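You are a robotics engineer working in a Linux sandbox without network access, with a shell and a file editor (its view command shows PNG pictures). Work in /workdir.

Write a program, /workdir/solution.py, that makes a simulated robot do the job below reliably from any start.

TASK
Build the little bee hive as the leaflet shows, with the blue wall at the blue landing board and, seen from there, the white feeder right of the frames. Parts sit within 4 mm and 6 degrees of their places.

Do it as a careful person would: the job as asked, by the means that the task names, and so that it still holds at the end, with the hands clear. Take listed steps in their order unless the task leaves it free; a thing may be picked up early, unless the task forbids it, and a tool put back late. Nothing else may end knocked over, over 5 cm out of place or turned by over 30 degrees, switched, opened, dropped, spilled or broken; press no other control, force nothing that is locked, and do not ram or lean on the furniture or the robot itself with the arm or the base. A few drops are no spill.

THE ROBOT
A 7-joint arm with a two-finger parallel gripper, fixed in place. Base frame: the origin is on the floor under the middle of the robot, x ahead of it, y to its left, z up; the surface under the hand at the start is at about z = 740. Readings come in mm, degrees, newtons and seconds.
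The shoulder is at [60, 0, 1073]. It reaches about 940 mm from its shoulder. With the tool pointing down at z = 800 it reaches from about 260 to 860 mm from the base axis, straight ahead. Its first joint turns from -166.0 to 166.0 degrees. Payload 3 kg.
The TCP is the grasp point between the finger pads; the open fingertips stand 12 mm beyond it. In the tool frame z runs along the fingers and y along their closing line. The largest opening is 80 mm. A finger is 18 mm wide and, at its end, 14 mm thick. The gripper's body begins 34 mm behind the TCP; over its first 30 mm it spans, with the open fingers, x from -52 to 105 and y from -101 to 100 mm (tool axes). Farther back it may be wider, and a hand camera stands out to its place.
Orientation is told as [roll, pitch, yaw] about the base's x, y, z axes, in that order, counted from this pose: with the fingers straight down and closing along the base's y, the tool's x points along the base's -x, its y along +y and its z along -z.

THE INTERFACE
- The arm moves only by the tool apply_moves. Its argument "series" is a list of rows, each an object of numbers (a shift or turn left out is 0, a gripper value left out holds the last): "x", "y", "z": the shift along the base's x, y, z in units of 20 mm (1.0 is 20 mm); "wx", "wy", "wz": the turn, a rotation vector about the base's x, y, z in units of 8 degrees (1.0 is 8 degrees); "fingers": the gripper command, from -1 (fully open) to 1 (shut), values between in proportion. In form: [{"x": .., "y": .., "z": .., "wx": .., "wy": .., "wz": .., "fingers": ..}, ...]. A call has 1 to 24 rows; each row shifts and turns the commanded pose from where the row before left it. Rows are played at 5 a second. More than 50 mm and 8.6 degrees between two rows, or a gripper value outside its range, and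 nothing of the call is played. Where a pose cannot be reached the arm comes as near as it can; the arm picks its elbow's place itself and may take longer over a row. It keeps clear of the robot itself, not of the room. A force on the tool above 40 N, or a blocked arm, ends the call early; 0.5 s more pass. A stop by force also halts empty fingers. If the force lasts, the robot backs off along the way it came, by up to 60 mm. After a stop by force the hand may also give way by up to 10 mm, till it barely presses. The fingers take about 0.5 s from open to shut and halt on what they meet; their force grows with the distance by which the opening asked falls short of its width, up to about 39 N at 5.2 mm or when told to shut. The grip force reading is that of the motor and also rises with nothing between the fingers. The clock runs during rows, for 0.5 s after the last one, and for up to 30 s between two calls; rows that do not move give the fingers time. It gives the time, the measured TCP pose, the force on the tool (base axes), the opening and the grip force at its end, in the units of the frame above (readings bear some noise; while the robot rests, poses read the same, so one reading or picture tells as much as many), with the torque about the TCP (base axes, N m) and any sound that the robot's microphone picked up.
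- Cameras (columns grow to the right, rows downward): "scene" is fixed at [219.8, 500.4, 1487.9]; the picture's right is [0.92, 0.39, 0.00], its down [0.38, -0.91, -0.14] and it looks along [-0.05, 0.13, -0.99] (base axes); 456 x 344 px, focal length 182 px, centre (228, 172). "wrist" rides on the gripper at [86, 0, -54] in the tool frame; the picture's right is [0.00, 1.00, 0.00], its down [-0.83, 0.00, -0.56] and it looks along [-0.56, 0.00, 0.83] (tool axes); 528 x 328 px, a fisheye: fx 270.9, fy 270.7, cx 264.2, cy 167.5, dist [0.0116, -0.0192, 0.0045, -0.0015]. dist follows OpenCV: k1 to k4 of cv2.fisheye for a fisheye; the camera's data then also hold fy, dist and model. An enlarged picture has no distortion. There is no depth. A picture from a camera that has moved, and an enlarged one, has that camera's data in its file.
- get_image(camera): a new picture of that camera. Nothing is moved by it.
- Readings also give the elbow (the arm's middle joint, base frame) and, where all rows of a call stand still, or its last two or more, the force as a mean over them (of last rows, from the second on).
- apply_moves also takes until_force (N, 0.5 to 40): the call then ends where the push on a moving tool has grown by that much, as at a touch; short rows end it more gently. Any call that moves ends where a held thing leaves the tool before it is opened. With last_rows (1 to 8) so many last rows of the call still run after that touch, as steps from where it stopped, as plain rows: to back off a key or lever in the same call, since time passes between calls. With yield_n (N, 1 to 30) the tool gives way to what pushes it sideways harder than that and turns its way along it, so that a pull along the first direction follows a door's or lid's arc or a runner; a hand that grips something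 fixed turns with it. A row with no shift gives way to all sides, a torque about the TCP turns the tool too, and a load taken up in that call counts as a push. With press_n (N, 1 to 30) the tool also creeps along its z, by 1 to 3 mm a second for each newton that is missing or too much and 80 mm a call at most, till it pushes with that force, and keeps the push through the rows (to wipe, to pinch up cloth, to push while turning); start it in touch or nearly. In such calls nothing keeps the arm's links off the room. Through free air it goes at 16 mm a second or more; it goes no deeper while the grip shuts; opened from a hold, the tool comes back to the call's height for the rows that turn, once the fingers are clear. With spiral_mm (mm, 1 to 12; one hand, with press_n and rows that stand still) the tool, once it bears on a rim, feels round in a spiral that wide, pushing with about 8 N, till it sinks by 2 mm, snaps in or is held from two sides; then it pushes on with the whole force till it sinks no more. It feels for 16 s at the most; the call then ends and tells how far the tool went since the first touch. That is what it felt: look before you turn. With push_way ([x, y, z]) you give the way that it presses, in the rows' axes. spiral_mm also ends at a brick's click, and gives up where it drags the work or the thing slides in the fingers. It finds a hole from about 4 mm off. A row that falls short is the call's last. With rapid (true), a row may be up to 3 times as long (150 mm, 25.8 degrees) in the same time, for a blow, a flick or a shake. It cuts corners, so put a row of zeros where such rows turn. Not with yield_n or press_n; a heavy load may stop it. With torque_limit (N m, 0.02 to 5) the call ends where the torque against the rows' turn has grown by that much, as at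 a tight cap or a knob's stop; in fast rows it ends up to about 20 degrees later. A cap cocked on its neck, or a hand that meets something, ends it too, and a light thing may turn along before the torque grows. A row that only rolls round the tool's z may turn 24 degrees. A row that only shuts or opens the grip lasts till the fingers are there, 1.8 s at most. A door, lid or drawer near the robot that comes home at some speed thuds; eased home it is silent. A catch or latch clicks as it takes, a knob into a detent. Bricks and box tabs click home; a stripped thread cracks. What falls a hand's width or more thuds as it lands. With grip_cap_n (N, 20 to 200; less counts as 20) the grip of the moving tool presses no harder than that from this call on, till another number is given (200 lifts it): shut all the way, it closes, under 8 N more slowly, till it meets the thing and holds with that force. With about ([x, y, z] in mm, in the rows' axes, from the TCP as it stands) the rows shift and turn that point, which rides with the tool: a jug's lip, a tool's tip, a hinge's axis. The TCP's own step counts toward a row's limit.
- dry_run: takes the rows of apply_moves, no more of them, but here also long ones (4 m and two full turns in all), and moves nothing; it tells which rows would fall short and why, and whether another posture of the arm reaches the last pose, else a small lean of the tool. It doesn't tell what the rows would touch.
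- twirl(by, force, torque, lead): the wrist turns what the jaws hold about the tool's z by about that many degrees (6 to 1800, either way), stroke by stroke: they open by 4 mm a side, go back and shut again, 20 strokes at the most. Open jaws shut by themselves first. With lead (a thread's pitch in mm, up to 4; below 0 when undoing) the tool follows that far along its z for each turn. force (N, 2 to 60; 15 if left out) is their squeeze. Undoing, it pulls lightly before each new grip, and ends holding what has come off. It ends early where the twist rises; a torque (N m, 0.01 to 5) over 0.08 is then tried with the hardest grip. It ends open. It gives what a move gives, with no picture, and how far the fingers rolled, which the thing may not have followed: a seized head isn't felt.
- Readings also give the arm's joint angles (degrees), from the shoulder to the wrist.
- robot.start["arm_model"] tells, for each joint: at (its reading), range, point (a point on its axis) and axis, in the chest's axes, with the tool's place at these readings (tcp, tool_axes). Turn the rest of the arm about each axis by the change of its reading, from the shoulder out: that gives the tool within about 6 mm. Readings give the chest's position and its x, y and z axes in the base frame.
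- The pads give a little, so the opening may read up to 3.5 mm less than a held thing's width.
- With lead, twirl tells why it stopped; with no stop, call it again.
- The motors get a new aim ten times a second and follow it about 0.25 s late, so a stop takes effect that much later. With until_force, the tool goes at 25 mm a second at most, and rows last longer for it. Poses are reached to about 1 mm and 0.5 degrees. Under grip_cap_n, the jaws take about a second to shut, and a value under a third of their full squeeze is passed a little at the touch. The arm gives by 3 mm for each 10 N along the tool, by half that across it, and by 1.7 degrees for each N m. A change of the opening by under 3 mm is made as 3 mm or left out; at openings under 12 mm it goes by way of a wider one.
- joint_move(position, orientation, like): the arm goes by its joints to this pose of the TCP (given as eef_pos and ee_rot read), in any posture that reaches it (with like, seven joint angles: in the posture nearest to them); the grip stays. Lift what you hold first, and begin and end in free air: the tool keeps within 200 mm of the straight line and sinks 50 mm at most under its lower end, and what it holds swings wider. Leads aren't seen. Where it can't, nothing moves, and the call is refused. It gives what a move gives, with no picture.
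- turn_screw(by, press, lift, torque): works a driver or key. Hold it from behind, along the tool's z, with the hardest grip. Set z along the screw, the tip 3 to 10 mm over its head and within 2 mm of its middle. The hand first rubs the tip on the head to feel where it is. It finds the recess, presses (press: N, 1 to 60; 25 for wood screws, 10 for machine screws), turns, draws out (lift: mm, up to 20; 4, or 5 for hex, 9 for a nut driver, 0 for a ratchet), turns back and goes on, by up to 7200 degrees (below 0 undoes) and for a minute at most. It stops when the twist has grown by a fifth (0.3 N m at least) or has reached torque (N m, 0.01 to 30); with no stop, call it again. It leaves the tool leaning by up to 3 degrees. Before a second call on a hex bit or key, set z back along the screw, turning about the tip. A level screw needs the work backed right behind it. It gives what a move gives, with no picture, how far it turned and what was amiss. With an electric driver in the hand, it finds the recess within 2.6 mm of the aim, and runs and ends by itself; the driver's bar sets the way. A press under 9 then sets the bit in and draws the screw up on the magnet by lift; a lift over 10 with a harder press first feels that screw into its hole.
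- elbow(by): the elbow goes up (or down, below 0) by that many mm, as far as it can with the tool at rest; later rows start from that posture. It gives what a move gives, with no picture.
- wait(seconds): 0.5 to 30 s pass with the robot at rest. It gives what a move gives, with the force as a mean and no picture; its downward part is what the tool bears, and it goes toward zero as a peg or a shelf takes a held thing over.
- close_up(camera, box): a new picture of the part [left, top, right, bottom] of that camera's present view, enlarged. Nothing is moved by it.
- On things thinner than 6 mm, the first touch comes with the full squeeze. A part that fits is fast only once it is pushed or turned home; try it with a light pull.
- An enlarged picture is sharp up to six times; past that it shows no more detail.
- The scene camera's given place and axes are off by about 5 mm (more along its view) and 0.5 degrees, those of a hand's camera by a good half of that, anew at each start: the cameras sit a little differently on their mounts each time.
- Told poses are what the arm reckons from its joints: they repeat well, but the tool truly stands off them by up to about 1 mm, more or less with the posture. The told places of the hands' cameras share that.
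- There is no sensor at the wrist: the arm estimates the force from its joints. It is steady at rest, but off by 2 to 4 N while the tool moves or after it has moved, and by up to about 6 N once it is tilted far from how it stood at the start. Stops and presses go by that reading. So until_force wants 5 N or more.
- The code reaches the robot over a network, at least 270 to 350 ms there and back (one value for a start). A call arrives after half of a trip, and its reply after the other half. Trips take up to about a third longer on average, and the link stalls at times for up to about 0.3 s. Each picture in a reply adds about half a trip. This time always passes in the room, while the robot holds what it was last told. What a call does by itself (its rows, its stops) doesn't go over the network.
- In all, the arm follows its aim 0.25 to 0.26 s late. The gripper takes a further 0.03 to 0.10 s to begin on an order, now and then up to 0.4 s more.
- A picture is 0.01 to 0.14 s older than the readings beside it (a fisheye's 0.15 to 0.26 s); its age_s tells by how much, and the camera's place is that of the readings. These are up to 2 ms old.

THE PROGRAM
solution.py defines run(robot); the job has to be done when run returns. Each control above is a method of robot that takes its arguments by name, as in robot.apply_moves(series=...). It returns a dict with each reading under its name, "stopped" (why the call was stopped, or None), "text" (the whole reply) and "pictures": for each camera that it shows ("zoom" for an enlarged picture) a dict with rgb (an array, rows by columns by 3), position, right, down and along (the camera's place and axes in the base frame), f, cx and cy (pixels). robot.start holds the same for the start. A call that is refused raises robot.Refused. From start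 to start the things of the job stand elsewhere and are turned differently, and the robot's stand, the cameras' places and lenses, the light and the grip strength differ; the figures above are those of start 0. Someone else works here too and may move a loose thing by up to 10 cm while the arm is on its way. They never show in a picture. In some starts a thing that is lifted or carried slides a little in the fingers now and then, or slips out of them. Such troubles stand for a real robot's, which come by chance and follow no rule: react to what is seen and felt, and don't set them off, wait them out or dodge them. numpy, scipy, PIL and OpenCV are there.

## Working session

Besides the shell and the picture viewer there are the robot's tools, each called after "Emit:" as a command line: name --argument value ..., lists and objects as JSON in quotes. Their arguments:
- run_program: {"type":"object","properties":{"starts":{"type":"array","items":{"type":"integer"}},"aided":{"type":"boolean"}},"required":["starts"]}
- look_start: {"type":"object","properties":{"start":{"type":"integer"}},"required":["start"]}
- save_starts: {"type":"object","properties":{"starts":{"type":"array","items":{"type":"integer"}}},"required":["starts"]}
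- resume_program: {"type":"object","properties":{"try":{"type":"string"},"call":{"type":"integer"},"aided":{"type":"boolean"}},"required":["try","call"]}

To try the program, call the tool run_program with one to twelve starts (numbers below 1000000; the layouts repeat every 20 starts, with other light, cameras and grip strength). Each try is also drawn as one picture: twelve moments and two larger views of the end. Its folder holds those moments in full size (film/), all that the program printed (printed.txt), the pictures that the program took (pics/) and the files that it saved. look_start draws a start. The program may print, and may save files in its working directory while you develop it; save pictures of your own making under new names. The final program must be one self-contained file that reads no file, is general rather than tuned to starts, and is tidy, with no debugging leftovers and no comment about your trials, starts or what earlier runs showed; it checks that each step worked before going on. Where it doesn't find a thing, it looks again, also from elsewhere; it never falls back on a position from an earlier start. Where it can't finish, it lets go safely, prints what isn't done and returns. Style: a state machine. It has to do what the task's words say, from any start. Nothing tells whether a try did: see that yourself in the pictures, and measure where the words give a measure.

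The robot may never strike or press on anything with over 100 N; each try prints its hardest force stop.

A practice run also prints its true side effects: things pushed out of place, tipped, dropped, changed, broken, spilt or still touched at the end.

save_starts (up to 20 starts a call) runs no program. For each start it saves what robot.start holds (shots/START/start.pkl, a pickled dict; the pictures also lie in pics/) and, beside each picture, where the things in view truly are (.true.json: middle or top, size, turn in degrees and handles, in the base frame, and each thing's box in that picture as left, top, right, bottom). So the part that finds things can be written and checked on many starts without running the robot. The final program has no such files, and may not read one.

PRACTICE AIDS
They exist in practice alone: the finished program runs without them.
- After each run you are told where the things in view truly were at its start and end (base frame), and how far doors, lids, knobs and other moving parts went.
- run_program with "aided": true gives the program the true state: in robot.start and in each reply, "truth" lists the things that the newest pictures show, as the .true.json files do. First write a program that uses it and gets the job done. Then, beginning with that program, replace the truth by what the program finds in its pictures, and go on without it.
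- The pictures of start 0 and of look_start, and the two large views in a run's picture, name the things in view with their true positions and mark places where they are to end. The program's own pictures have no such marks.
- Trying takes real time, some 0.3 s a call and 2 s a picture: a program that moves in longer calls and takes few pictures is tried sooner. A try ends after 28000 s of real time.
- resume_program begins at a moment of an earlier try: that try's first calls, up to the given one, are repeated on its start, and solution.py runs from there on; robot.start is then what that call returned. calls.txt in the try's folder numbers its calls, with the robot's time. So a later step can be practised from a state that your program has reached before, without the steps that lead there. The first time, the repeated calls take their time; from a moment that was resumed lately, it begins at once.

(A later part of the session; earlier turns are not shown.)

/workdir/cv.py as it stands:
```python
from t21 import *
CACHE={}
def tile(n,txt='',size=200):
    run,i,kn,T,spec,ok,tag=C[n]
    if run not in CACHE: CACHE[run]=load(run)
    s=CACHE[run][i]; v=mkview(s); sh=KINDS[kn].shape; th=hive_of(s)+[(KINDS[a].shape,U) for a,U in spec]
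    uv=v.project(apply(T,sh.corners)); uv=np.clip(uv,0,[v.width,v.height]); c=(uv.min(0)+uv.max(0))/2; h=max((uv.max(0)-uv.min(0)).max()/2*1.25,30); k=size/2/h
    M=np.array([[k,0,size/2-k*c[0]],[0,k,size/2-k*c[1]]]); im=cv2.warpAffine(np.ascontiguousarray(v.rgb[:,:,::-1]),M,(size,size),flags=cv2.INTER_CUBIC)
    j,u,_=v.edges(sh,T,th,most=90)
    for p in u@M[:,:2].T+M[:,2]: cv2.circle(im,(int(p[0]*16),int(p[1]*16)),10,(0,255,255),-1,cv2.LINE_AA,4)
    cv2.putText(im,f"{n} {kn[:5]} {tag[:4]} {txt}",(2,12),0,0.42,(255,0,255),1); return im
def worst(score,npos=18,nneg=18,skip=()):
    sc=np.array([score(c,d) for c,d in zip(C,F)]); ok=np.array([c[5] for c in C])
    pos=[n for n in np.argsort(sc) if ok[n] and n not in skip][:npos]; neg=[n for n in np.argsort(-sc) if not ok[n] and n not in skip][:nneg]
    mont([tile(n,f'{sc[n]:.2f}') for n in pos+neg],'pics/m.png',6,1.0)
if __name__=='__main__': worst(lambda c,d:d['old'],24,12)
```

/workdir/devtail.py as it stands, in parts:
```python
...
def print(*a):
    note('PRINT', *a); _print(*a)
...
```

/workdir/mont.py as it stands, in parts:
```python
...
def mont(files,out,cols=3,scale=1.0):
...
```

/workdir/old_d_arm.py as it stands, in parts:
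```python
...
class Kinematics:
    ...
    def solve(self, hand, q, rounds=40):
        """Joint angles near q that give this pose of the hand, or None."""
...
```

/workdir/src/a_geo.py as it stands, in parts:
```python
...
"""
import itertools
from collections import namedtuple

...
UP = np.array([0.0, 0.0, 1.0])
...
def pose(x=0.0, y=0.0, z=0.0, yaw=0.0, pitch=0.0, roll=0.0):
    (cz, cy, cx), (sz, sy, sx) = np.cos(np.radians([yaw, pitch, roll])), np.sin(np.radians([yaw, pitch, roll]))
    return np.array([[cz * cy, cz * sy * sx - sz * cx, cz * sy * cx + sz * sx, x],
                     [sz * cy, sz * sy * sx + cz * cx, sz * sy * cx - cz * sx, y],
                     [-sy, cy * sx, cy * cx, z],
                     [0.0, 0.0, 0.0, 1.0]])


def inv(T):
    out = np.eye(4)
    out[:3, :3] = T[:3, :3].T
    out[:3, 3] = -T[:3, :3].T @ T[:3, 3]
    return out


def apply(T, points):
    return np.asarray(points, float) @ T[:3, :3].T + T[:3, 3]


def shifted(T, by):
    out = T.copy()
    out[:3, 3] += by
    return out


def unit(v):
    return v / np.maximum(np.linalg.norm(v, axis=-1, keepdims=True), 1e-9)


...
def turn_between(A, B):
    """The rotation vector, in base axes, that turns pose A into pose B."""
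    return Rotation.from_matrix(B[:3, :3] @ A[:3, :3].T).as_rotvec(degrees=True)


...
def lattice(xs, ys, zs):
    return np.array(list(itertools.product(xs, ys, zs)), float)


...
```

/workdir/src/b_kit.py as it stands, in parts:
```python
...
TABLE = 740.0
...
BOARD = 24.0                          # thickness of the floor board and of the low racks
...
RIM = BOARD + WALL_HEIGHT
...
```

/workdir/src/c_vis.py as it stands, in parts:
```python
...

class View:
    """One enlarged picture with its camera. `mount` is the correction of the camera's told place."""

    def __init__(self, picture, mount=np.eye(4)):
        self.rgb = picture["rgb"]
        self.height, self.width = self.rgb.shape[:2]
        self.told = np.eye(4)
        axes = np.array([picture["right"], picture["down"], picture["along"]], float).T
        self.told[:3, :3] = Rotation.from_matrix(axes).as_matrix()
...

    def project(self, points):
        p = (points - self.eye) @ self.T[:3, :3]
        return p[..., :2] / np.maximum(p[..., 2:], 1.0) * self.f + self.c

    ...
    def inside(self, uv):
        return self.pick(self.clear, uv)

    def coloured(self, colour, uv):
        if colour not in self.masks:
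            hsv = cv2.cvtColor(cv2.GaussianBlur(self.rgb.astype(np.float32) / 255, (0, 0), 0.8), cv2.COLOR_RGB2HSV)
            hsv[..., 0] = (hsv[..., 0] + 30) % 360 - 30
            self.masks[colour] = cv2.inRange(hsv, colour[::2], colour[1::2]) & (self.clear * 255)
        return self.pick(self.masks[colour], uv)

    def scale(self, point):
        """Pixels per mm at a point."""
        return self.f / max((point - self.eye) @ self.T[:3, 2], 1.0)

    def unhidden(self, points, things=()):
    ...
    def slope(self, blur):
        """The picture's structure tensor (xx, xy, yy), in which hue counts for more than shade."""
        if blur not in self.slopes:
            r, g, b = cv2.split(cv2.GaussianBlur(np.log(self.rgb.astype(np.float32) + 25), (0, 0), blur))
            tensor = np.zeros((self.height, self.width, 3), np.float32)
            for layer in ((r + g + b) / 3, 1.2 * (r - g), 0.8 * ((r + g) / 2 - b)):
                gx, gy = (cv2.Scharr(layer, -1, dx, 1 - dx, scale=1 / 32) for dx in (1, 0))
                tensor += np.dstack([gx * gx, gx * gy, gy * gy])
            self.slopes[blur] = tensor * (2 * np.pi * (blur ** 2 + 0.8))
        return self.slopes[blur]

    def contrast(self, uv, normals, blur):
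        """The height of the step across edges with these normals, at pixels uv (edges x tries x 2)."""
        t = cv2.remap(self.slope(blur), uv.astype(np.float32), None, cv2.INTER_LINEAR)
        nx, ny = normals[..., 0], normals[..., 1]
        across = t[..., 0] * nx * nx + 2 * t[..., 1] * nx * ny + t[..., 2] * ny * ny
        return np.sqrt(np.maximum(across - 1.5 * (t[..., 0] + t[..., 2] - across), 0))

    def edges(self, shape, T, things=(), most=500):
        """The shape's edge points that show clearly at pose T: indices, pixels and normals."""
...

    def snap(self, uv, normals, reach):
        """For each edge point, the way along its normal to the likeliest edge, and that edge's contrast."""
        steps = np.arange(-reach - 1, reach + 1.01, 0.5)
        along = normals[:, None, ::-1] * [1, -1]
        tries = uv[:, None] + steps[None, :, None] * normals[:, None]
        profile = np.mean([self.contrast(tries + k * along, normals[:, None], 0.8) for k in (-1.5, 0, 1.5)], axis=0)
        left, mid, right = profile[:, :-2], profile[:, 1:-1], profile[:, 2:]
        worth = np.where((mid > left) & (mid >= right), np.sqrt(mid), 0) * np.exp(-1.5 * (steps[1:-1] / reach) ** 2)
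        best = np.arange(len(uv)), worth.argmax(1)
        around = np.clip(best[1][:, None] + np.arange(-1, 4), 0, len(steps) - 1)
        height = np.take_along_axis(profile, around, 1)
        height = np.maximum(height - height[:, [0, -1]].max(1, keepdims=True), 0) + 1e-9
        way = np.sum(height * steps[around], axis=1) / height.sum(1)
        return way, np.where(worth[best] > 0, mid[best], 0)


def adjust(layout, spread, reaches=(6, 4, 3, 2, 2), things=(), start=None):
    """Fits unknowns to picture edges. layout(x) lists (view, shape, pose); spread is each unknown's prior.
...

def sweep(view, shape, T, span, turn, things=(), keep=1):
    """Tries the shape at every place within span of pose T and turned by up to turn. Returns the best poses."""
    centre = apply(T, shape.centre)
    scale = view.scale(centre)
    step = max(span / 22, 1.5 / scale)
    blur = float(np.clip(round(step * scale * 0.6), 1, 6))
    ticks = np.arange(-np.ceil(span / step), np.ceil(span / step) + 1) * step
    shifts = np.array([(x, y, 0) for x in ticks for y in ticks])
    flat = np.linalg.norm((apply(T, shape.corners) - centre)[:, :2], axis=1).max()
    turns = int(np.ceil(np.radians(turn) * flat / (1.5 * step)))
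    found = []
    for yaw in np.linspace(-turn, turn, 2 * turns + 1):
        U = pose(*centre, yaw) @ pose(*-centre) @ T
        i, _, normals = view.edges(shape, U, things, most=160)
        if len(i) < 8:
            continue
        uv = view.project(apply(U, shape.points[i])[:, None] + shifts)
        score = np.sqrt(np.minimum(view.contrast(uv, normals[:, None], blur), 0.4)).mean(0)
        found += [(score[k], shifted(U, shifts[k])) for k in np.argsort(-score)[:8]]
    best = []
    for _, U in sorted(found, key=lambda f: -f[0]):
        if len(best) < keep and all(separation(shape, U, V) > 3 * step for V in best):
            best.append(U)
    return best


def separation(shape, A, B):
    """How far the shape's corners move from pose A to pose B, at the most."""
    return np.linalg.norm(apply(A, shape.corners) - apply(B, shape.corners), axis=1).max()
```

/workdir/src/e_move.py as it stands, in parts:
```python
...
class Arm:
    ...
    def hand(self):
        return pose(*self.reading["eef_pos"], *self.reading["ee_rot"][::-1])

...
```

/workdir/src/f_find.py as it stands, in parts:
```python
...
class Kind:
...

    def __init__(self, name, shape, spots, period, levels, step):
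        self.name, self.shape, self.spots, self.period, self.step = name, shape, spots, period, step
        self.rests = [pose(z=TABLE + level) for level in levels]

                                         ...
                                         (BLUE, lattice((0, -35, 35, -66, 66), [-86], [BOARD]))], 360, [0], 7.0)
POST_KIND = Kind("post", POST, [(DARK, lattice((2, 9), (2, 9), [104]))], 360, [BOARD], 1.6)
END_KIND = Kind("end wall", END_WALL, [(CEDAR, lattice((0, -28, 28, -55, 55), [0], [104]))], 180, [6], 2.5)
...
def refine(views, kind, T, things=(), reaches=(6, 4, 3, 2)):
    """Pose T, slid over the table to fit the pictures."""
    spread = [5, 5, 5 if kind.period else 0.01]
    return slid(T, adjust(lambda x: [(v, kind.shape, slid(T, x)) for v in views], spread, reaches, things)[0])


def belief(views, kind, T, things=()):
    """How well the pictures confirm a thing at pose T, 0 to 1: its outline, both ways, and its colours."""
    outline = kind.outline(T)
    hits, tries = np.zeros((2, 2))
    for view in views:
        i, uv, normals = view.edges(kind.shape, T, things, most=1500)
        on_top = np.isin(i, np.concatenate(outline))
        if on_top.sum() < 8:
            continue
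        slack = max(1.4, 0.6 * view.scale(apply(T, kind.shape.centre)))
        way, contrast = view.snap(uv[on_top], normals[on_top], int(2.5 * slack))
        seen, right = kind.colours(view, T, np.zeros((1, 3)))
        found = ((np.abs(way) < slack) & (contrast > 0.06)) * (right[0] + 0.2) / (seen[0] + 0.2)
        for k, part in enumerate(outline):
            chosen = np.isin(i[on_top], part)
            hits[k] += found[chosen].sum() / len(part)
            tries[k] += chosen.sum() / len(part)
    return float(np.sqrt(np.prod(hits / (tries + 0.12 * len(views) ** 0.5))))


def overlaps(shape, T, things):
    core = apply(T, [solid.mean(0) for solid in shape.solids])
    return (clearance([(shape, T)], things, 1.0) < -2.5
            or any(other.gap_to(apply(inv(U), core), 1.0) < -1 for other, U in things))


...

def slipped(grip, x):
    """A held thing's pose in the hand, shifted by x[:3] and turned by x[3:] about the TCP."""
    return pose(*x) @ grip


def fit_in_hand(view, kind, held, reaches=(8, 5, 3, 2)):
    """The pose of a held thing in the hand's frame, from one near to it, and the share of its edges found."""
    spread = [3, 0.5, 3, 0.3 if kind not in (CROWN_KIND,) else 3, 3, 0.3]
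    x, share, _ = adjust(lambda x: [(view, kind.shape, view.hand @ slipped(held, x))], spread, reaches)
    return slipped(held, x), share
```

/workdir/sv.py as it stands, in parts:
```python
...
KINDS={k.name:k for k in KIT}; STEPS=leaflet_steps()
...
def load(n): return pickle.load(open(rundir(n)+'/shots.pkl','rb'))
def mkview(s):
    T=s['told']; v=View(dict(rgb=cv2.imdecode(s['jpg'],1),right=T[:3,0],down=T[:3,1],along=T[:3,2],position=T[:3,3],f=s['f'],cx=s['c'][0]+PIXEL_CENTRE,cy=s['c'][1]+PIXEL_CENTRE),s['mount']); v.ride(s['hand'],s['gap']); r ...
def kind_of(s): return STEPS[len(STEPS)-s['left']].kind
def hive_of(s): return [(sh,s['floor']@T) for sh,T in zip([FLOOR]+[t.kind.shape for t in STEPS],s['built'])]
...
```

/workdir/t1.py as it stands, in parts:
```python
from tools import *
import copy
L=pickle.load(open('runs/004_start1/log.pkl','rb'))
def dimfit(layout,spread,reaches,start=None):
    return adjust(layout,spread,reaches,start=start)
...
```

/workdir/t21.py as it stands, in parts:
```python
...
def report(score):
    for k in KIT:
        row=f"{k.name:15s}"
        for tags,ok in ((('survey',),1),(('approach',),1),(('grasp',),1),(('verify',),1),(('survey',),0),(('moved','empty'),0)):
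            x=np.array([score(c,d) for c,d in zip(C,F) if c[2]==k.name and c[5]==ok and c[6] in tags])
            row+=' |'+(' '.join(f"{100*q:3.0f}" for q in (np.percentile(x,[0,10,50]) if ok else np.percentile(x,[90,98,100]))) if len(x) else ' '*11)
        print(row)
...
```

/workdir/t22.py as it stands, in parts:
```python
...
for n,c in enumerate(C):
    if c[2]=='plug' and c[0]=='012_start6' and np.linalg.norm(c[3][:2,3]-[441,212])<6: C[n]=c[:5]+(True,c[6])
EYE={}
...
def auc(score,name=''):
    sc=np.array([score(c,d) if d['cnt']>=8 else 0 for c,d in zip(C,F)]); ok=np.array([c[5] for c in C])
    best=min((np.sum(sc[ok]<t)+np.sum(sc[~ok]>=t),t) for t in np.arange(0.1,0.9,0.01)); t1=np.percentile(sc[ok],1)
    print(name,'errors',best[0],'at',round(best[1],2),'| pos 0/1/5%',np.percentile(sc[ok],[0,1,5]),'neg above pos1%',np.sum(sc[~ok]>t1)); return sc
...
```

View /workdir/pics/m.png

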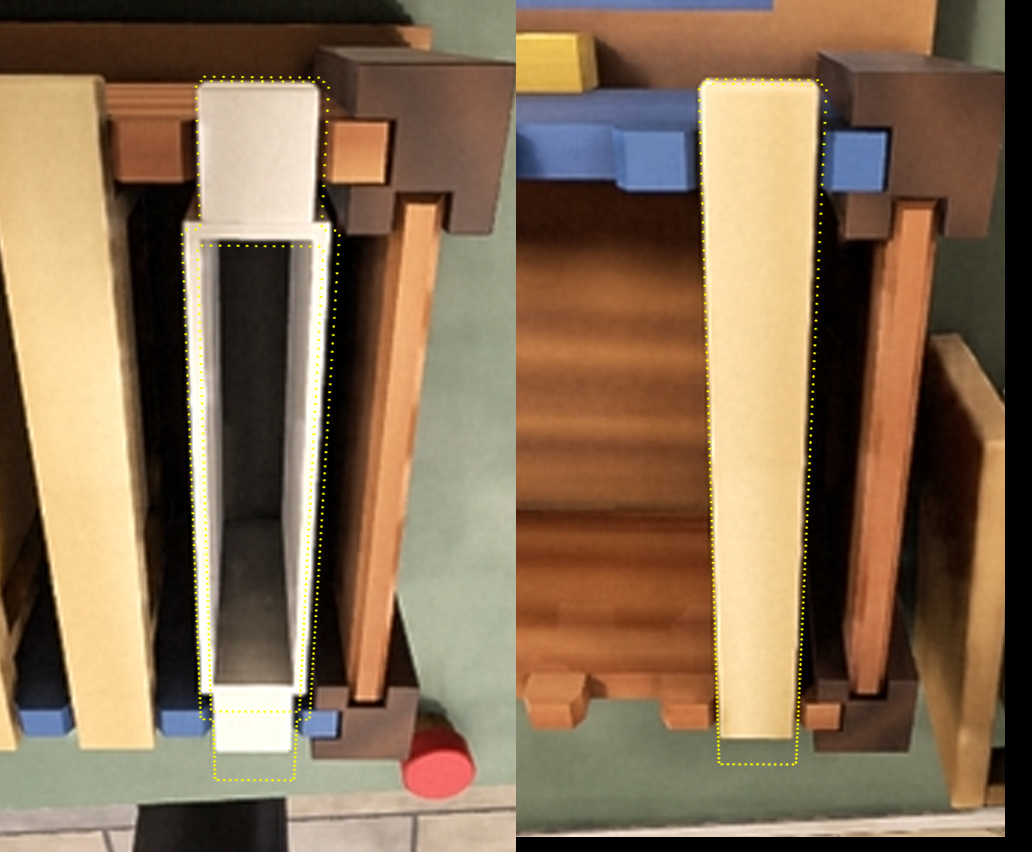

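```bash
cd /workdir; export OMP_NUM_THREADS=1; python - <<'EOF'
def sub(p,a,b,cnt=1):
    s=open(p).read(); assert a in s,(p,a[:60]); open(p,'w').write(s.replace(a,b,cnt))
def cut(p,a,b,new):
    s=open(p).read(); i=s.index(a); j=s.index(b,i) if b else len(s); open(p,'w').write(s[:i]+new+s[j:])
open('/workdir/ed.py','w').write('''def sub(p,a,b,cnt=1):
    p='/workdir/src/'+p; s=open(p).read(); assert a in s,(p,a[:60]); open(p,'w').write(s.replace(a,b,cnt))
def cut(p,a,b,new):
    p='/workdir/src/'+p; s=open(p).read(); i=s.index(a); j=s.index(b,i) if b else len(s); open(p,'w').write(s[:i]+new+s[j:])
''')
from ed import *
sub('a_geo.py','import itertools\n','import copy\nimport itertools\n')
sub('c_vis.py','''    def project(self, points):''','''    def in_hand(self):
        """The same picture, with its camera placed in the hand's frame."""
        view = copy.copy(self)
        view.T = inv(self.hand) @ self.T
        view.eye = view.T[:3, 3]
        return view

    def project(self, points):''')
sub('c_vis.py','''    def scale(self, point):
        """Pixels per mm at a point."""
        return self.f / max((point - self.eye) @ self.T[:3, 2], 1.0)''','''    def scale(self, points):
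        """Pixels per mm at these points."""
        return self.f / np.maximum((points - self.eye) @ self.T[:3, 2], 1.0)''')
cut('c_vis.py','    def snap(self','        left, mid, right','''    def profile(self, uv, normals, steps):
        """The contrast across edges, at so many pixels along their normals."""
        along = normals[:, None, ::-1] * [1, -1]
        tries = uv[:, None] + steps[..., None] * normals[:, None]
        return np.mean([self.contrast(tries + k * along, normals[:, None], 0.8) for k in (-1.5, 0, 1.5)], axis=0)

    def confirm(self, shape, T, things=()):
        """The number of the shape's edge points in view, and how many of them show, in all directions, 0 to 1."""
        i, uv, normals = self.edges(shape, T, things, most=300)
        if len(i) < 8:
            return 0, 1.0
        slack = np.clip(0.7 * self.scale(apply(T, shape.points[i])), 1.2, 5)
        profile = self.profile(uv, normals, np.outer(slack, np.arange(-7, 8) / 3))
        left, mid, right = profile[:, 3:10], profile[:, 4:11], profile[:, 5:12]
        found = np.max(mid * ((mid > left) & (mid >= right)), axis=1) > np.maximum(0.07, profile.max(1) / 4)
        shares = np.linalg.solve(normals.T @ normals + 2 * np.eye(2), normals[found].T @ normals[found])
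        return len(i), found.mean() ** 0.85 * max(np.linalg.eigvals(shares).real.min(), 0) ** 0.15

    def snap(self, uv, normals, reach):
        """For each edge point, the way along its normal to the likeliest edge, and that edge's contrast."""
        steps = np.arange(-reach - 1, reach + 1.01, 0.5)
        profile = self.profile(uv, normals, steps)
''')
cut('c_vis.py','def sweep(','def separation','''def sweep(views, shape, poses, shifts, step, things=(), keep=1):
    """Tries the shape at each of the poses under each of the shifts, which lie step apart. Returns the best."""
    found = []
    for T in poses:
        score = np.zeros(len(shifts))
        for view in views:
            i, _, normals = view.edges(shape, T, things, most=160)
            if len(i) >= 8:
                points = apply(T, shape.points[i])
                blur = float(np.clip(round(0.5 * step * np.median(view.scale(points))), 1, 6))
                uv = view.project(points[:, None] + shifts)
                score += np.sqrt(np.minimum(view.contrast(uv, normals[:, None], blur), 0.4)).mean(0)
        found += [(score[k], shifted(T, shifts[k])) for k in np.argsort(-score)[:30]]
    best = []
    for _, T in sorted(found, key=lambda f: -f[0]):
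        if len(best) < keep and all(separation(shape, T, U) > 3 * step for U in best):
            best.append(T)
    return best


def support(views, shape, T, things=()):
    """How well the pictures together show the shape's edges at pose T, 0 to 1."""
    counts, shares = np.array([view.confirm(shape, T, things) for view in views]).T
    weights = np.minimum(counts, 100)
    return np.prod((shares + 0.01) ** (weights / max(weights.sum(), 1))) * weights.sum() / (weights.sum() + 5)


''')
cut('f_find.py','def belief(','def overlaps','''def belief(views, kind, T, things=()):
    """How well the pictures confirm a thing at pose T by its edges and its colours, 0 to 1."""
    seen, right = np.zeros((2, len(kind.spots)))
    for view, (k, (colour, points)) in itertools.product(views, enumerate(kind.spots)):
        points = apply(T, np.vstack([points, kind.body]))
        uv = view.project(points[view.unhidden(points, things)])
        seen[k] += view.inside(uv).sum()
        right[k] += view.coloured(colour, uv).sum()
    return support(views, kind.shape, T, things) * np.mean((right + 0.5) / (seen + 1))


''')
sub('f_find.py','''    def __init__(self, name, shape, spots, period, levels, step):
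''','''    def __init__(self, name, shape, spots, period, levels, step, body=np.zeros((0, 3))):
        self.body = body
''')
sub('f_find.py','360, [BOARD], 1.6)','360, [BOARD], 1.6, lattice((2, 9), (2, 9), (85, 60, 30)))')
cut('f_find.py','def slipped(',None,'''def fit_in_hand(views, shape, held, down):
    """A held thing's pose in the hand's frame. It may have slid, mostly along down, and swung between the pads."""
    views = [view.in_hand() for view in views]
    down = unit(down * [1, 0, 1])
    shifts = lattice(np.arange(-4, 22.0), np.arange(-8, 9.0), [0])[:, :2] @ [down, np.cross(down, [0, 1, 0])]
    turn = 60 / shape.radius
    poses = [pose(pitch=pitch) @ held for pitch in np.arange(-12, 13) * turn]
    fits = []
    for T in [held, *sweep(views, shape, poses, shifts, 1.0, keep=4)]:
        x = adjust(lambda x: [(view, shape, pose(*x) @ T) for view in views], [2, 0.5, 2, 0.3, 2, 0.3], (6, 4, 3, 2))[0]
        fits.append((support(views, shape, pose(*x) @ T), pose(*x) @ T))
    return fits
''')
EOF
cat > t25.py <<'EOF'
from t22 import *
def work(run):
    S=load(run); out=[]; last=None
    for n,(r,i,kn,T,spec,ok,tag) in enumerate(C):
        if r!=run: continue
        if last!=i: v=mkview(S[i]); last=i
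        if tag=='verify' and kn in('frame','feeder'): T=shifted(T,(TABLE+RIM-0.6-T[2,3])*UP); T=refine([v],KINDS[kn],T,hive_of(S[i]))
        out.append((n,belief([v],KINDS[kn],T,hive_of(S[i])+[(KINDS[a].shape,U) for a,U in spec])))
    return out
from multiprocessing import Pool
with Pool(2) as p: R=dict(sum(p.map(work,sorted({c[0] for c in C}),1),[]))
auc(lambda c,d:R[d['n']]); report(lambda c,d:R[d['n']])
EOF
python t25.py
cat > t26.py <<'EOF'
from sv import *
import os,time
def work(run):
    S=load(run); out=[]; rng=np.random.default_rng(2); nominal=None
    for i,s in enumerate(S[:-1]):
        if s['name']=='grasp' and s['held'] is not None: nominal=s['held']
        if s['name']=='align' and S[i+1]['name']=='align' and S[i-1]['name']!='align':
            V=[mkview(s),mkview(S[i+1])]; k=kind_of(s); down=-V[1].hand[2,:3]; t=time.time()
            F=fit_in_hand(V,k.shape,nominal,down); t=time.time()-t
            off=pose(*(-down*rng.uniform(4,14)+[rng.uniform(-3,3),0,0])*[1,0,1],pitch=rng.uniform(-5,5))
            G=fit_in_hand(V,k.shape,off@nominal,down)
            out.append((run,i,k.name,nominal,F,off@nominal,G,t))
    return out
if __name__=='__main__':
    runs=[os.path.basename(d) for d in sorted(glob.glob('runs/*')) if os.path.exists(d+'/shots.pkl')]
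    from multiprocessing import Pool
    with Pool(2) as p: R=sum(p.map(work,runs,1),[])
    pickle.dump(R,open('inhand.pkl','wb')); print(len(R),np.mean([r[-1] for r in R]))
EOF
time python t26.py
```

```text
 errors 23 at 0.51 | pos 0/1/5% [0.39 0.47 0.59] neg above pos1% 23
roof            | 75  78  84 | 68  70  76 | 68  70  76 | 69  69  69 |            |  8   8   8
crown board     | 48  56  87 | 87  87  88 | 82  83  86 | 87  87  87 | 39  57  60 | 13  17  18
blue wall       | 68  70  74 | 69  72  77 | 76  76  79 | 68  70  77 | 28  36  43 |  5   5   5
notched wall    | 56  63  71 | 69  70  75 | 73  75  80 | 62  64  75 | 26  36  39 | 22  23  23
end wall        | 39  55  67 | 70  76  82 | 75  80  85 | 47  59  64 | 39  47  55 | 21  25  31
feeder          | 61  66  74 | 81  81  82 | 79  79  81 | 75  76  80 | 29  35  38 | 14  15  15
frame           | 42  56  69 | 83  85  91 | 69  76  84 | 82  85  90 | 40  48  58 | 11  30  36
post            | 64  72  81 | 66  74  85 | 48  64  82 | 47  71  87 | 23  37  74 | 22  29  31
entrance block  | 66  70  73 | 72  74  78 | 76  78  83 | 68  71  80 | 36  44  48 |  4   4   5
plug            | 57  63  69 | 90  90  90 | 84  84  84 | 83  83  83 | 72  76  77 |  1   1   1multiprocessing.pool.RemoteTraceback: 
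"""
Traceback (most recent call last):
  File "/workdir/t26.py", line 9, in work
    F=fit_in_hand(V,k.shape,nominal,down); t=time.time()-t
  File "/workdir/src/f_find.py", line 174, in fit_in_hand
    poses = [pose(pitch=pitch) @ held for pitch in np.arange(-12, 13) * turn]
             ~~~~~~~~~~~~~~~~~~^~~~~~
ValueError: matmul: Input operand 1 does not have enough dimensions (has 0, gufunc core with signature (n?,k),(k,m?)->(n?,m?) requires 1)
"""

The above exception was the direct cause of the following exception:

Traceback (most recent call last):
  File "/workdir/t26.py", line 17, in <module>
    with Pool(2) as p: R=sum(p.map(work,runs,1),[])
                             ~~~~~^^^^^^^^^^^^^
ValueError: matmul: Input operand 1 does not have enough dimensions (has 0, gufunc core with signature (n?,k),(k,m?)->(n?,m?) requires 1)

real	0m27.808s
user	0m51.216s
sys	0m1.891s
```

```bash
cd /workdir; export OMP_NUM_THREADS=1; cat > t27.py <<'EOF'
from sv import *
R=pickle.load(open('inhand.pkl','rb'))
def d(k,A,B):
    sh=KINDS[k].shape; tip=np.array([0,0,sh.corners[:,2].min()]); D=inv(A)@B
    return np.r_[apply(D,tip)-tip, np.linalg.norm(turn_between(A,B))]
for run,i,k,nom,F,st,G,t in sorted(R,key=lambda r:r[2]):
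    b=max(F,key=lambda f:f[0]); g=max(G,key=lambda f:f[0]); sh=KINDS[k].shape
    e0,e1,e2=separation(sh,nom,F[0][1]),separation(sh,nom,b[1]),separation(sh,nom,g[1])
    if max(e0,e1,e2)>3.0: print(run[1:3]+run[9:],i,k[:5],f"loc {F[0][0]:.2f}",d(k,nom,F[0][1]).round(1),f"best {b[0]:.2f}",d(k,nom,b[1]).round(1),f"| synth loc {G[0][0]:.2f} best {g[0]:.2f}",d(k,nom,g[1]).round(1))
for k in KINDS:
    X=np.array([d(k,r[3],r[4][0][1]) for r in R if r[2]==k]); M=np.array([max(g[0] for g in r[6])-r[6][0][0] for r in R if r[2]==k])
    print(k,len(X),np.median(X,0),X.std(0),'support',np.percentile([r[4][0][0] for r in R if r[2]==k],[0,50]),'margin',np.percentile(M,[0,20,50]))
EOF
python t27.py
```

```text
Traceback (most recent call last):
  File "/workdir/t27.py", line 2, in <module>
    R=pickle.load(open('inhand.pkl','rb'))
                  ~~~~^^^^^^^^^^^^^^^^^^^
FileNotFoundError: [Errno 2] No such file or directory: 'inhand.pkl'
```

```bash
cd /workdir; export OMP_NUM_THREADS=1; sed -i "s/            V=\[mkview(s),mkview(S\[i+1\])\];/            nominal=s['held']; V=[mkview(s),mkview(S[i+1])];/" t26.py; time python t26.py; python t27.py
```

```text
97 0.42640580098653574
126 83 blue  loc 0.83 [ 0.7 -0.7  1.   0.3] best 0.83 [ 0.7 -0.7  1.   0.3] | synth loc 0.35 best 0.55 [-11.8  -0.1   3.2   6.5]
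0918 47 end w loc 0.81 [1.1 0.2 0.2 0.3] best 0.82 [1.1 0.2 0.3 0.3] | synth loc 0.58 best 0.80 [ 2.5 -0.   1.5  1.2]
1018 44 end w loc 0.80 [-0.3  0.3  0.4  0.2] best 0.84 [16.  -0.4 11.4  9.7] | synth loc 0.55 best 0.80 [-0.2  0.3  0.6  0.3]
103 49 end w loc 0.65 [ 0.4 -0.3  0.3  0.7] best 0.68 [11.6 -0.4 -3.5  6.9] | synth loc 0.67 best 0.68 [24.1 -0.2 15.9 14.5]
103 54 end w loc 0.86 [-3.3 -0.2  0.4  1. ] best 0.88 [ 0.6 -0.4 -1.6  1.2] | synth loc 0.78 best 0.88 [-7.2 -0.2  1.2  4.1]
107 57 end w loc 0.74 [ 1.2 -0.3 -0.3  0.3] best 0.74 [ 1.3 -0.3 -0.4  0.4] | synth loc 0.47 best 0.74 [16.2 -0.2  8.8  8.9]
1110 82 end w loc 0.67 [ 1.   0.  -1.   0.3] best 0.71 [-1.  -0.2  0.2  0.9] | synth loc 0.58 best 0.75 [-6.  -1.5  5.2  4.2]
112 91 end w loc 0.76 [-1.3 -0.3  0.2  0.4] best 0.76 [-1.3 -0.3  0.2  0.4] | synth loc 0.56 best 0.74 [ 5.4 -0.9 15.4  6.4]
112 98 end w loc 0.75 [ 0.5 -0.6  0.   0.4] best 0.75 [ 0.5 -0.6  0.   0.4] | synth loc 0.69 best 0.69 [ 2.8 -0.3  6.7  2.8]
115 65 end w loc 0.72 [-3.6  0.6 -1.1  1.4] best 0.74 [9.7 0.8 7.8 7. ] | synth loc 0.68 best 0.87 [ 9.4  1.3 10.4  6.9]
126 67 end w loc 0.88 [ 1.  -0.5  0.3  0.3] best 0.88 [ 1.  -0.5  0.3  0.3] | synth loc 0.69 best 0.69 [-0.9 -0.3  9.2  1.9]
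126 75 end w loc 0.84 [-0.9 -0.7  1.2  0.8] best 0.84 [-0.9 -0.7  1.2  0.8] | synth loc 0.63 best 0.63 [ 0.5 -0.1 14.   1.8]
112 119 entra loc 0.10 [-0.6  0.2 -1.8  0.1] best 0.14 [-0.3 -2.  -2.2 23.8] | synth loc 0.07 best 0.10 [-0.6  0.2 -1.8  0.1]
126 91 entra loc 0.14 [-0.7 -0.5 -0.7  0.5] best 0.25 [-0.3 -3.8 -3.9 14.2] | synth loc 0.26 best 0.26 [-0.4 -0.7  7.7  5.3]
112 125 frame loc 0.81 [-2.4 -0.7  0.1  1.5] best 0.83 [-2.5 -0.6  0.2  1.9] | synth loc 0.72 best 0.85 [-0.1 -0.8 -1.   0.5]
112 149 frame loc 0.93 [-1.8 -0.8 -0.5  0.5] best 0.93 [-1.8 -0.8 -0.5  0.5] | synth loc 0.20 best 0.93 [-5.   1.   9.9  2.2]
120 100 frame loc 0.90 [ 0.6  0.1 -0.5  0.4] best 0.92 [-5.4  0.1 -0.6  0.4] | synth loc 0.22 best 0.90 [-5.8  0.1 -0.6  0.4]
126 97 frame loc 0.73 [4.  0.5 1.2 2.3] best 0.73 [4.  0.5 1.2 2.3] | synth loc 0.75 best 0.75 [-7.3 -0.3 12.5  6.3]
126 104 frame loc 0.93 [ 0.7 -0.7 -0.3  0.4] best 0.94 [ 0.7 -0.7 -0.3  0.4] | synth loc 0.62 best 0.87 [-3.9 -0.6 -0.7  1.3]
126 118 frame loc 0.65 [-1.6  0.9  0.4  0.9] best 0.74 [-0.4  1.3 -2.6  1.2] | synth loc 0.26 best 0.66 [-1.9  0.8  0.4  0.9]
112 84 notch loc 0.83 [-0.7 -0.8 -0.3  0.6] best 0.83 [-0.7 -0.8 -0.3  0.6] | synth loc 0.47 best 0.57 [-5.  -0.3  3.5  3.5]
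120 48 notch loc 0.86 [-1.   0.2 -0.1  0.4] best 0.86 [-1.   0.2 -0.1  0.4] | synth loc 0.49 best 0.77 [-4.6  0.2 -2.3  2.1]
126 59 notch loc 0.79 [-0.9 -0.8  0.   0.5] best 0.79 [-0.9 -0.8  0.   0.5] | synth loc 0.56 best 0.70 [-6.3 -0.8  1.4  2.2]
1110 57 post loc 0.75 [-0.8  0.  -0.9  1.6] best 0.93 [ 0.7  0.2 -2.7  0.4] | synth loc 0.71 best 0.93 [ 0.5  0.1 -2.8  0.5]
1113 37 post loc 0.82 [-1.5  0.2 -0.6  2.4] best 0.94 [-0.2  0.3 -2.6  1.3] | synth loc 0.71 best 0.93 [-0.2  0.3 -2.6  1.2]
1113 56 post loc 0.95 [ 0.4 -0.9 -2.6  1.2] best 0.96 [ 0.4 -0.9 -2.6  1.3] | synth loc 0.67 best 0.96 [ 0.4 -0.9 -2.7  1.3]
1113 62 post loc 0.60 [ 1.  -0.6 -0.9  0.6] best 0.90 [  1.   -0.8 -19.5   0.5] | synth loc 0.59 best 0.70 [ -1.7  -0.8 -10.4   2.8]
112 41 post loc 0.80 [ 0.2 -0.6 -1.5  1.1] best 0.80 [ 0.2 -0.5 -1.5  1.2] | synth loc 0.69 best 0.80 [ 0.2 -0.6 -1.5  1.2]
112 47 post loc 0.93 [ 0.  -0.5 -0.8  1.6] best 0.93 [ 0.  -0.5 -0.8  1.6] | synth loc 0.79 best 0.93 [ 0.  -0.6 -0.9  1.9]
113 25 post loc 0.87 [ 1.9  1.2 -1.2  0.7] best 0.87 [ 1.9  1.2 -1.2  0.7] | synth loc 0.57 best 0.87 [ 1.9  1.2 -1.2  0.8]
115 22 post loc 0.90 [-0.7  0.4 -2.7  1.5] best 0.91 [-0.7  0.4 -2.8  1.5] | synth loc 0.64 best 0.91 [-0.6  0.4 -2.6  1.3]
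115 28 post loc 0.92 [-1.2  0.5 -2.5  1.1] best 0.93 [-1.2  0.4 -2.5  1.1] | synth loc 0.68 best 0.93 [-1.2  0.4 -2.5  1.1]
115 37 post loc 0.92 [-0.6  0.1 -2.7  1.1] best 0.92 [-0.6  0.5 -2.6  0.6] | synth loc 0.63 best 0.92 [-0.6  0.  -2.8  1.2]
126 45 post loc 0.92 [ 0.4 -0.7 -0.6  1.2] best 0.92 [ 0.4 -0.7 -0.6  1.2] | synth loc 0.75 best 0.92 [ 0.3 -0.7 -0.7  1.2]
roof 1 [-0.28 -0.32 -1.29  0.38] [0. 0. 0. 0.] support [0.96 0.96] margin [0.42 0.42 0.42]
crown board 2 [ 0.19 -0.21  0.47  0.74] [0.29 0.37 0.06 0.02] support [0.92 0.92] margin [0.79 0.79 0.79]
blue wall 4 [ 0.22 -0.36  0.41  0.31] [0.46 0.18 0.69 0.04] support [0.79 0.81] margin [0.2 0.3 0.4]
notched wall 10 [-0.61  0.13 -0.09  0.38] [0.34 0.42 0.38 0.18] support [0.76 0.83] margin [0.1  0.23 0.3 ]
end wall 14 [ 0.16 -0.27  0.17  0.34] [1.49 0.38 0.61 0.34] support [0.65 0.8 ] margin [0.   0.   0.15]
feeder 2 [-0.09 -0.39 -0.2   0.17] [0.61 0.41 0.48 0.01] support [0.85 0.88] margin [0.34 0.37 0.4 ]
frame 14 [-0.07 -0.47 -0.32  0.43] [1.48 0.54 0.72 0.59] support [0.55 0.86] margin [0.   0.23 0.37]
post 45 [ 0.   -0.09 -0.72  0.7 ] [0.69 0.64 0.85 0.44] support [0.6  0.93] margin [0.07 0.13 0.19]
entrance block 4 [-0.48 -0.67 -1.19  0.46] [0.36 0.45 0.53 0.29] support [0.1  0.12] margin [0.   0.   0.01]
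plug 1 [0.63 0.13 0.13 0.14] [0. 0. 0. 0.] support [0.89 0.89] margin [0.79 0.79 0.79]
real	0m42.641s
user	1m17.418s
sys	0m2.344s
```

```bash
cd /workdir; export OMP_NUM_THREADS=1; cat > t28.py <<'EOF'
from sv import *
ims=[]
for run,idx in (('012_start6',(66,67,68)),('010_start3',(48,49,50)),('012_start6',(90,91,92)),('012_start6',(96,97,98))):
    S=load(run)
    for n,i in enumerate(idx):
        s=S[i]; v=mkview(s); im=np.ascontiguousarray(v.rgb[:,:,::-1])
        if n==1: 
            j,u,_=v.edges(kind_of(s).shape,v.hand@s['held'],most=120)
            for p in u: cv2.circle(im,(int(p[0]*16),int(p[1]*16)),14,(0,255,255),-1,cv2.LINE_AA,4)
        ims.append(im[60:500,164:364])
mont(ims,'pics/m.png',6,1.0)
EOF
python t28.py
```

```text
(no output)
```

View /workdir/pics/m.png

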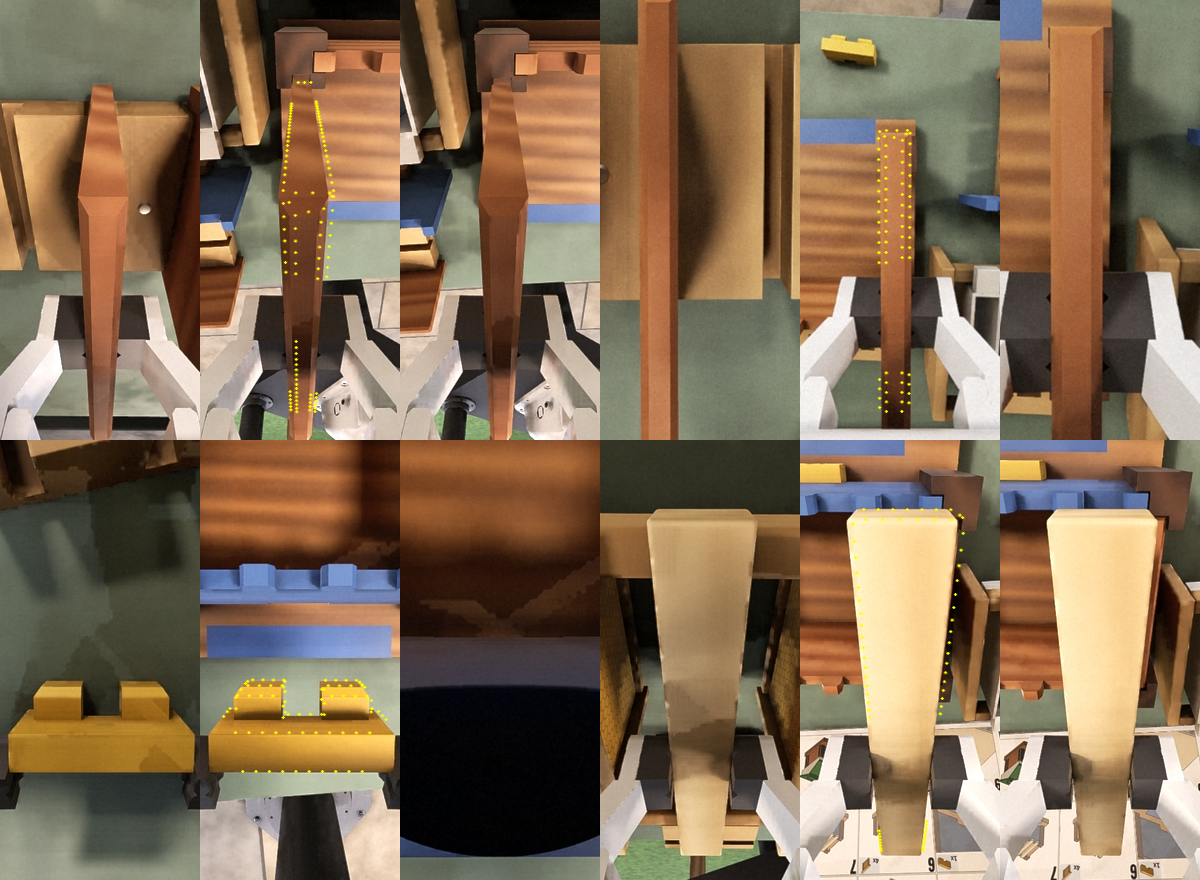

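```bash
cd /workdir; export OMP_NUM_THREADS=1; cp src/c_vis.py /tmp/c_vis_log.py; python - <<'EOF'
from ed import *
cut('c_vis.py','            r, g, b = cv2.split(','            self.slopes[blur] =','''            picture = self.rgb.astype(np.float32) + 25
            sharp, level = (cv2.GaussianBlur(picture, (0, 0), sigma) for sigma in (blur, 2 * blur + 2))
            gx, gy = (cv2.transform(cv2.Scharr(sharp, -1, dx, 1 - dx, scale=1 / 32) / level, SHADE_AND_HUE)
                      for dx in (1, 0))
            tensor = np.dstack([(gx * gx).sum(2), (gx * gy).sum(2), (gy * gy).sum(2)])
''')
sub('c_vis.py','class View:','''SHADE_AND_HUE = np.array([[1 / 3, 1 / 3, 1 / 3], [1.2, -1.2, 0.0], [0.4, 0.4, -0.8]])


class View:''')
cut('f_find.py','    turn = 60 / shape.radius',None,'''
    def fit(T):
        x, share, _ = adjust(lambda x: [(view, shape, pose(*x) @ T) for view in views],
                             [4, 0.7, 4, 0.3, 3, 0.3], (6, 4, 3, 2, 2))
        return share, pose(*x) @ T, support(views, shape, pose(*x) @ T)

    near = fit(held)
    poses = [pose(pitch=pitch) @ near[1] for pitch in np.arange(-12, 13) * 60 / shape.radius]
    return [near, *map(fit, sweep(views, shape, poses, shifts, 1.0, keep=5))]
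''')
EOF
sed -i "s/V=\[mkview(s),mkview(S\[i+1\])\]; k=kind_of(s); down=-V\[1\]/V=[mkview(s),mkview(S[i+1])]; k=kind_of(s); V=V[:1] if k is BLOCK_KIND else V; down=-V[-1]/; s/off=pose(\*(-down\*rng.uniform(4,14)+\[rng.uniform(-3,3),0,0\])\*\[1,0,1\],pitch=rng.uniform(-5,5))/off=pose(*(-down*rng.uniform(4,14)+[rng.uniform(-1,1),0,0])*[1,0,1],pitch=rng.uniform(-4,4))/" t26.py; sed -i 's/>3.0:/>3.5:/' t27.py; python t26.py; python t27.py; python t25.py | head -1
```

```text
97 0.5017060913990453
107 62 blue  loc 0.67 [-0.  -0.3 -0.2  0.2] best 0.75 [-0.1 -0.1 -0.2  0.5] | synth loc 0.40 best 0.49 [-6.1 -0.6 -4.8  3.9]
112 105 blue  loc 0.74 [ 0.2 -0.5 -0.1  0.3] best 0.76 [ 0.8 -0.6 -0.4  0.2] | synth loc 0.25 best 0.53 [-7.8 -0.6 -6.5  4.6]
126 83 blue  loc 0.76 [ 0.6 -0.5  1.   0.3] best 0.78 [ 1.  -0.5  0.9  0.3] | synth loc 0.36 best 0.36 [-2.2  0.   8.6  2. ]
103 49 end w loc 0.65 [ 2.1 -0.3 -0.   1.6] best 0.65 [ 2.1 -0.3 -0.   1.6] | synth loc 0.53 best 0.63 [ 3.5 -0.3 -0.3  2.5]
103 54 end w loc 0.86 [-4.  -0.3  0.8  1.4] best 0.89 [-5.3 -0.2  1.2  2.2] | synth loc 0.78 best 0.88 [-4.8 -0.1  0.9  1.9]
112 91 end w loc 0.77 [-1.3 -0.4  0.   0.4] best 0.78 [-1.2 -0.3  0.1  0.4] | synth loc 0.42 best 0.50 [ 3.6 -1.  14.5  5.5]
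115 65 end w loc 0.79 [-3.   0.6 -0.9  1.1] best 0.80 [-3.   0.6 -0.9  1.1] | synth loc 0.60 best 0.67 [11.6  0.8 12.1  8.3]
126 75 end w loc 0.69 [ 1.2 -0.7  1.9  0.3] best 0.79 [10.3 -0.8  4.3  5.1] | synth loc 0.47 best 0.75 [10.3 -0.8  3.9  5. ]
120 80 entra loc 0.68 [-0.  -1.6  2.8  3.2] best 0.68 [-0.  -1.6  2.7  3.1] | synth loc 0.67 best 0.69 [-0.1 -1.6  2.9  3.3]
126 125 feede loc 0.74 [ 0.5 -0.8  0.3  0.2] best 0.75 [-0.3 -0.9 -0.4  0.5] | synth loc 0.51 best 0.51 [1.2 0.5 5.2 0.5]
112 131 frame loc 0.69 [-0.5 -0.8 -1.   0.6] best 0.88 [ 0.6 -0.8 -1.   0.6] | synth loc 0.61 best 0.64 [-12.8   0.1   4.1   3.5]
120 107 frame loc 0.78 [-0.6  0.1  0.2  0.4] best 0.84 [0.4 0.1 0.1 0.4] | synth loc 0.65 best 0.78 [-6.4 -0.   0.2  0.4]
126 97 frame loc 0.69 [4.1 0.5 1.2 2.3] best 0.91 [ 1.   0.8 -0.7  0.6] | synth loc 0.60 best 0.70 [-0.8 -0.2  4.8  1.2]
126 104 frame loc 0.81 [ 0.7 -0.7 -0.3  0.4] best 0.81 [ 0.7 -0.7 -0.3  0.4] | synth loc 0.42 best 0.61 [-2.  -0.4 -1.7  2.6]
126 111 frame loc 0.96 [ 0.  -0.9 -0.4  0. ] best 0.97 [ 0.  -0.9 -0.4  0. ] | synth loc 0.61 best 0.69 [-2.2  1.2 11.8  2.5]
110 44 notch loc 0.80 [-1.   0.3 -0.6  0.5] best 0.80 [-1.   0.3 -0.6  0.5] | synth loc 0.37 best 0.72 [-4.7  0.3 -2.8  2.3]
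1113 37 post loc 0.77 [-1.5  0.3 -0.7  2.6] best 0.85 [ 0.   0.4 -2.4  0.9] | synth loc 0.65 best 0.85 [-0.1  0.4 -2.5  1.1]
1113 62 post loc 0.69 [ 0.8 -0.6 -1.   0.7] best 0.86 [  3.4  -0.7 -19.6   0.7] | synth loc 0.64 best 0.76 [  4.3  -0.5 -12.5   1.6]
112 41 post loc 0.70 [ 0.3 -0.6 -1.4  1.1] best 0.73 [-0.3 -0.2 -1.9  2.6] | synth loc 0.59 best 0.70 [ 0.2 -0.2 -1.1  0.9]
112 47 post loc 0.84 [-0.3 -0.6 -0.9  2.1] best 0.84 [-0.3 -0.6 -0.9  2.1] | synth loc 0.78 best 0.84 [-0.3 -0.6 -1.   2.1]
113 25 post loc 0.81 [ 1.9  1.1 -1.2  0.7] best 0.82 [ 1.9  1.2 -1.2  0.7] | synth loc 0.62 best 0.82 [ 1.9  1.1 -1.2  0.7]
115 22 post loc 0.79 [-0.7  0.4 -2.7  1.5] best 0.79 [-0.7  0.4 -2.7  1.4] | synth loc 0.56 best 0.79 [-0.7  0.4 -2.7  1.5]
115 37 post loc 0.89 [-0.6 -0.  -2.7  1.1] best 0.90 [-0.6 -0.  -2.7  1.2] | synth loc 0.68 best 0.89 [-0.6  0.  -2.7  1.1]
120 41 post loc 0.90 [-0.3  0.5 -0.1  1.4] best 0.90 [-0.3  0.5 -0.1  1.4] | synth loc 0.63 best 0.90 [-0.3  0.5 -0.1  1.4]
126 45 post loc 0.74 [ 0.3 -0.7 -0.7  1.4] best 0.75 [ 0.3 -0.8 -0.7  1.3] | synth loc 0.62 best 0.75 [ 0.3 -0.8 -0.8  1.4]
roof 1 [-0.29 -0.33 -1.29  0.38] [0. 0. 0. 0.] support [0.95 0.95] margin [0.15 0.15 0.15]
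crown board 2 [ 0.17 -0.21  0.48  0.74] [0.27 0.38 0.05 0.01] support [0.94 0.94] margin [0.81 0.82 0.83]
blue wall 4 [ 0.07 -0.39  0.46  0.27] [0.38 0.14 0.69 0.04] support [0.67 0.75] margin [0.   0.05 0.15]
notched wall 10 [-0.52  0.12 -0.08  0.38] [0.39 0.44 0.39 0.18] support [0.6  0.72] margin [0.3  0.34 0.35]
end wall 14 [ 0.43 -0.27  0.01  0.34] [1.66 0.38 0.78 0.45] support [0.65 0.77] margin [0.03 0.09 0.21]
feeder 2 [-0.03 -0.38 -0.16  0.18] [0.56 0.39 0.45 0.  ] support [0.74 0.79] margin [0.   0.1  0.25]
frame 14 [-0.04 -0.47 -0.34  0.4 ] [1.47 0.53 0.73 0.59] support [0.62 0.79] margin [0.02 0.12 0.29]
post 45 [ 0.01 -0.13 -0.73  0.69] [0.69 0.66 0.84 0.47] support [0.58 0.84] margin [0.07 0.12 0.17]
entrance block 4 [-0.5  -0.72 -1.48  0.96] [0.25 0.64 1.96 1.12] support [0.68 0.89] margin [0.01 0.32 0.53]
plug 1 [0.7  0.14 0.04 0.09] [0. 0. 0. 0.] support [0.77 0.77] margin [0.79 0.79 0.79]
 errors 24 at 0.53 | pos 0/1/5% [0.39 0.47 0.59] neg above pos1% 24
```

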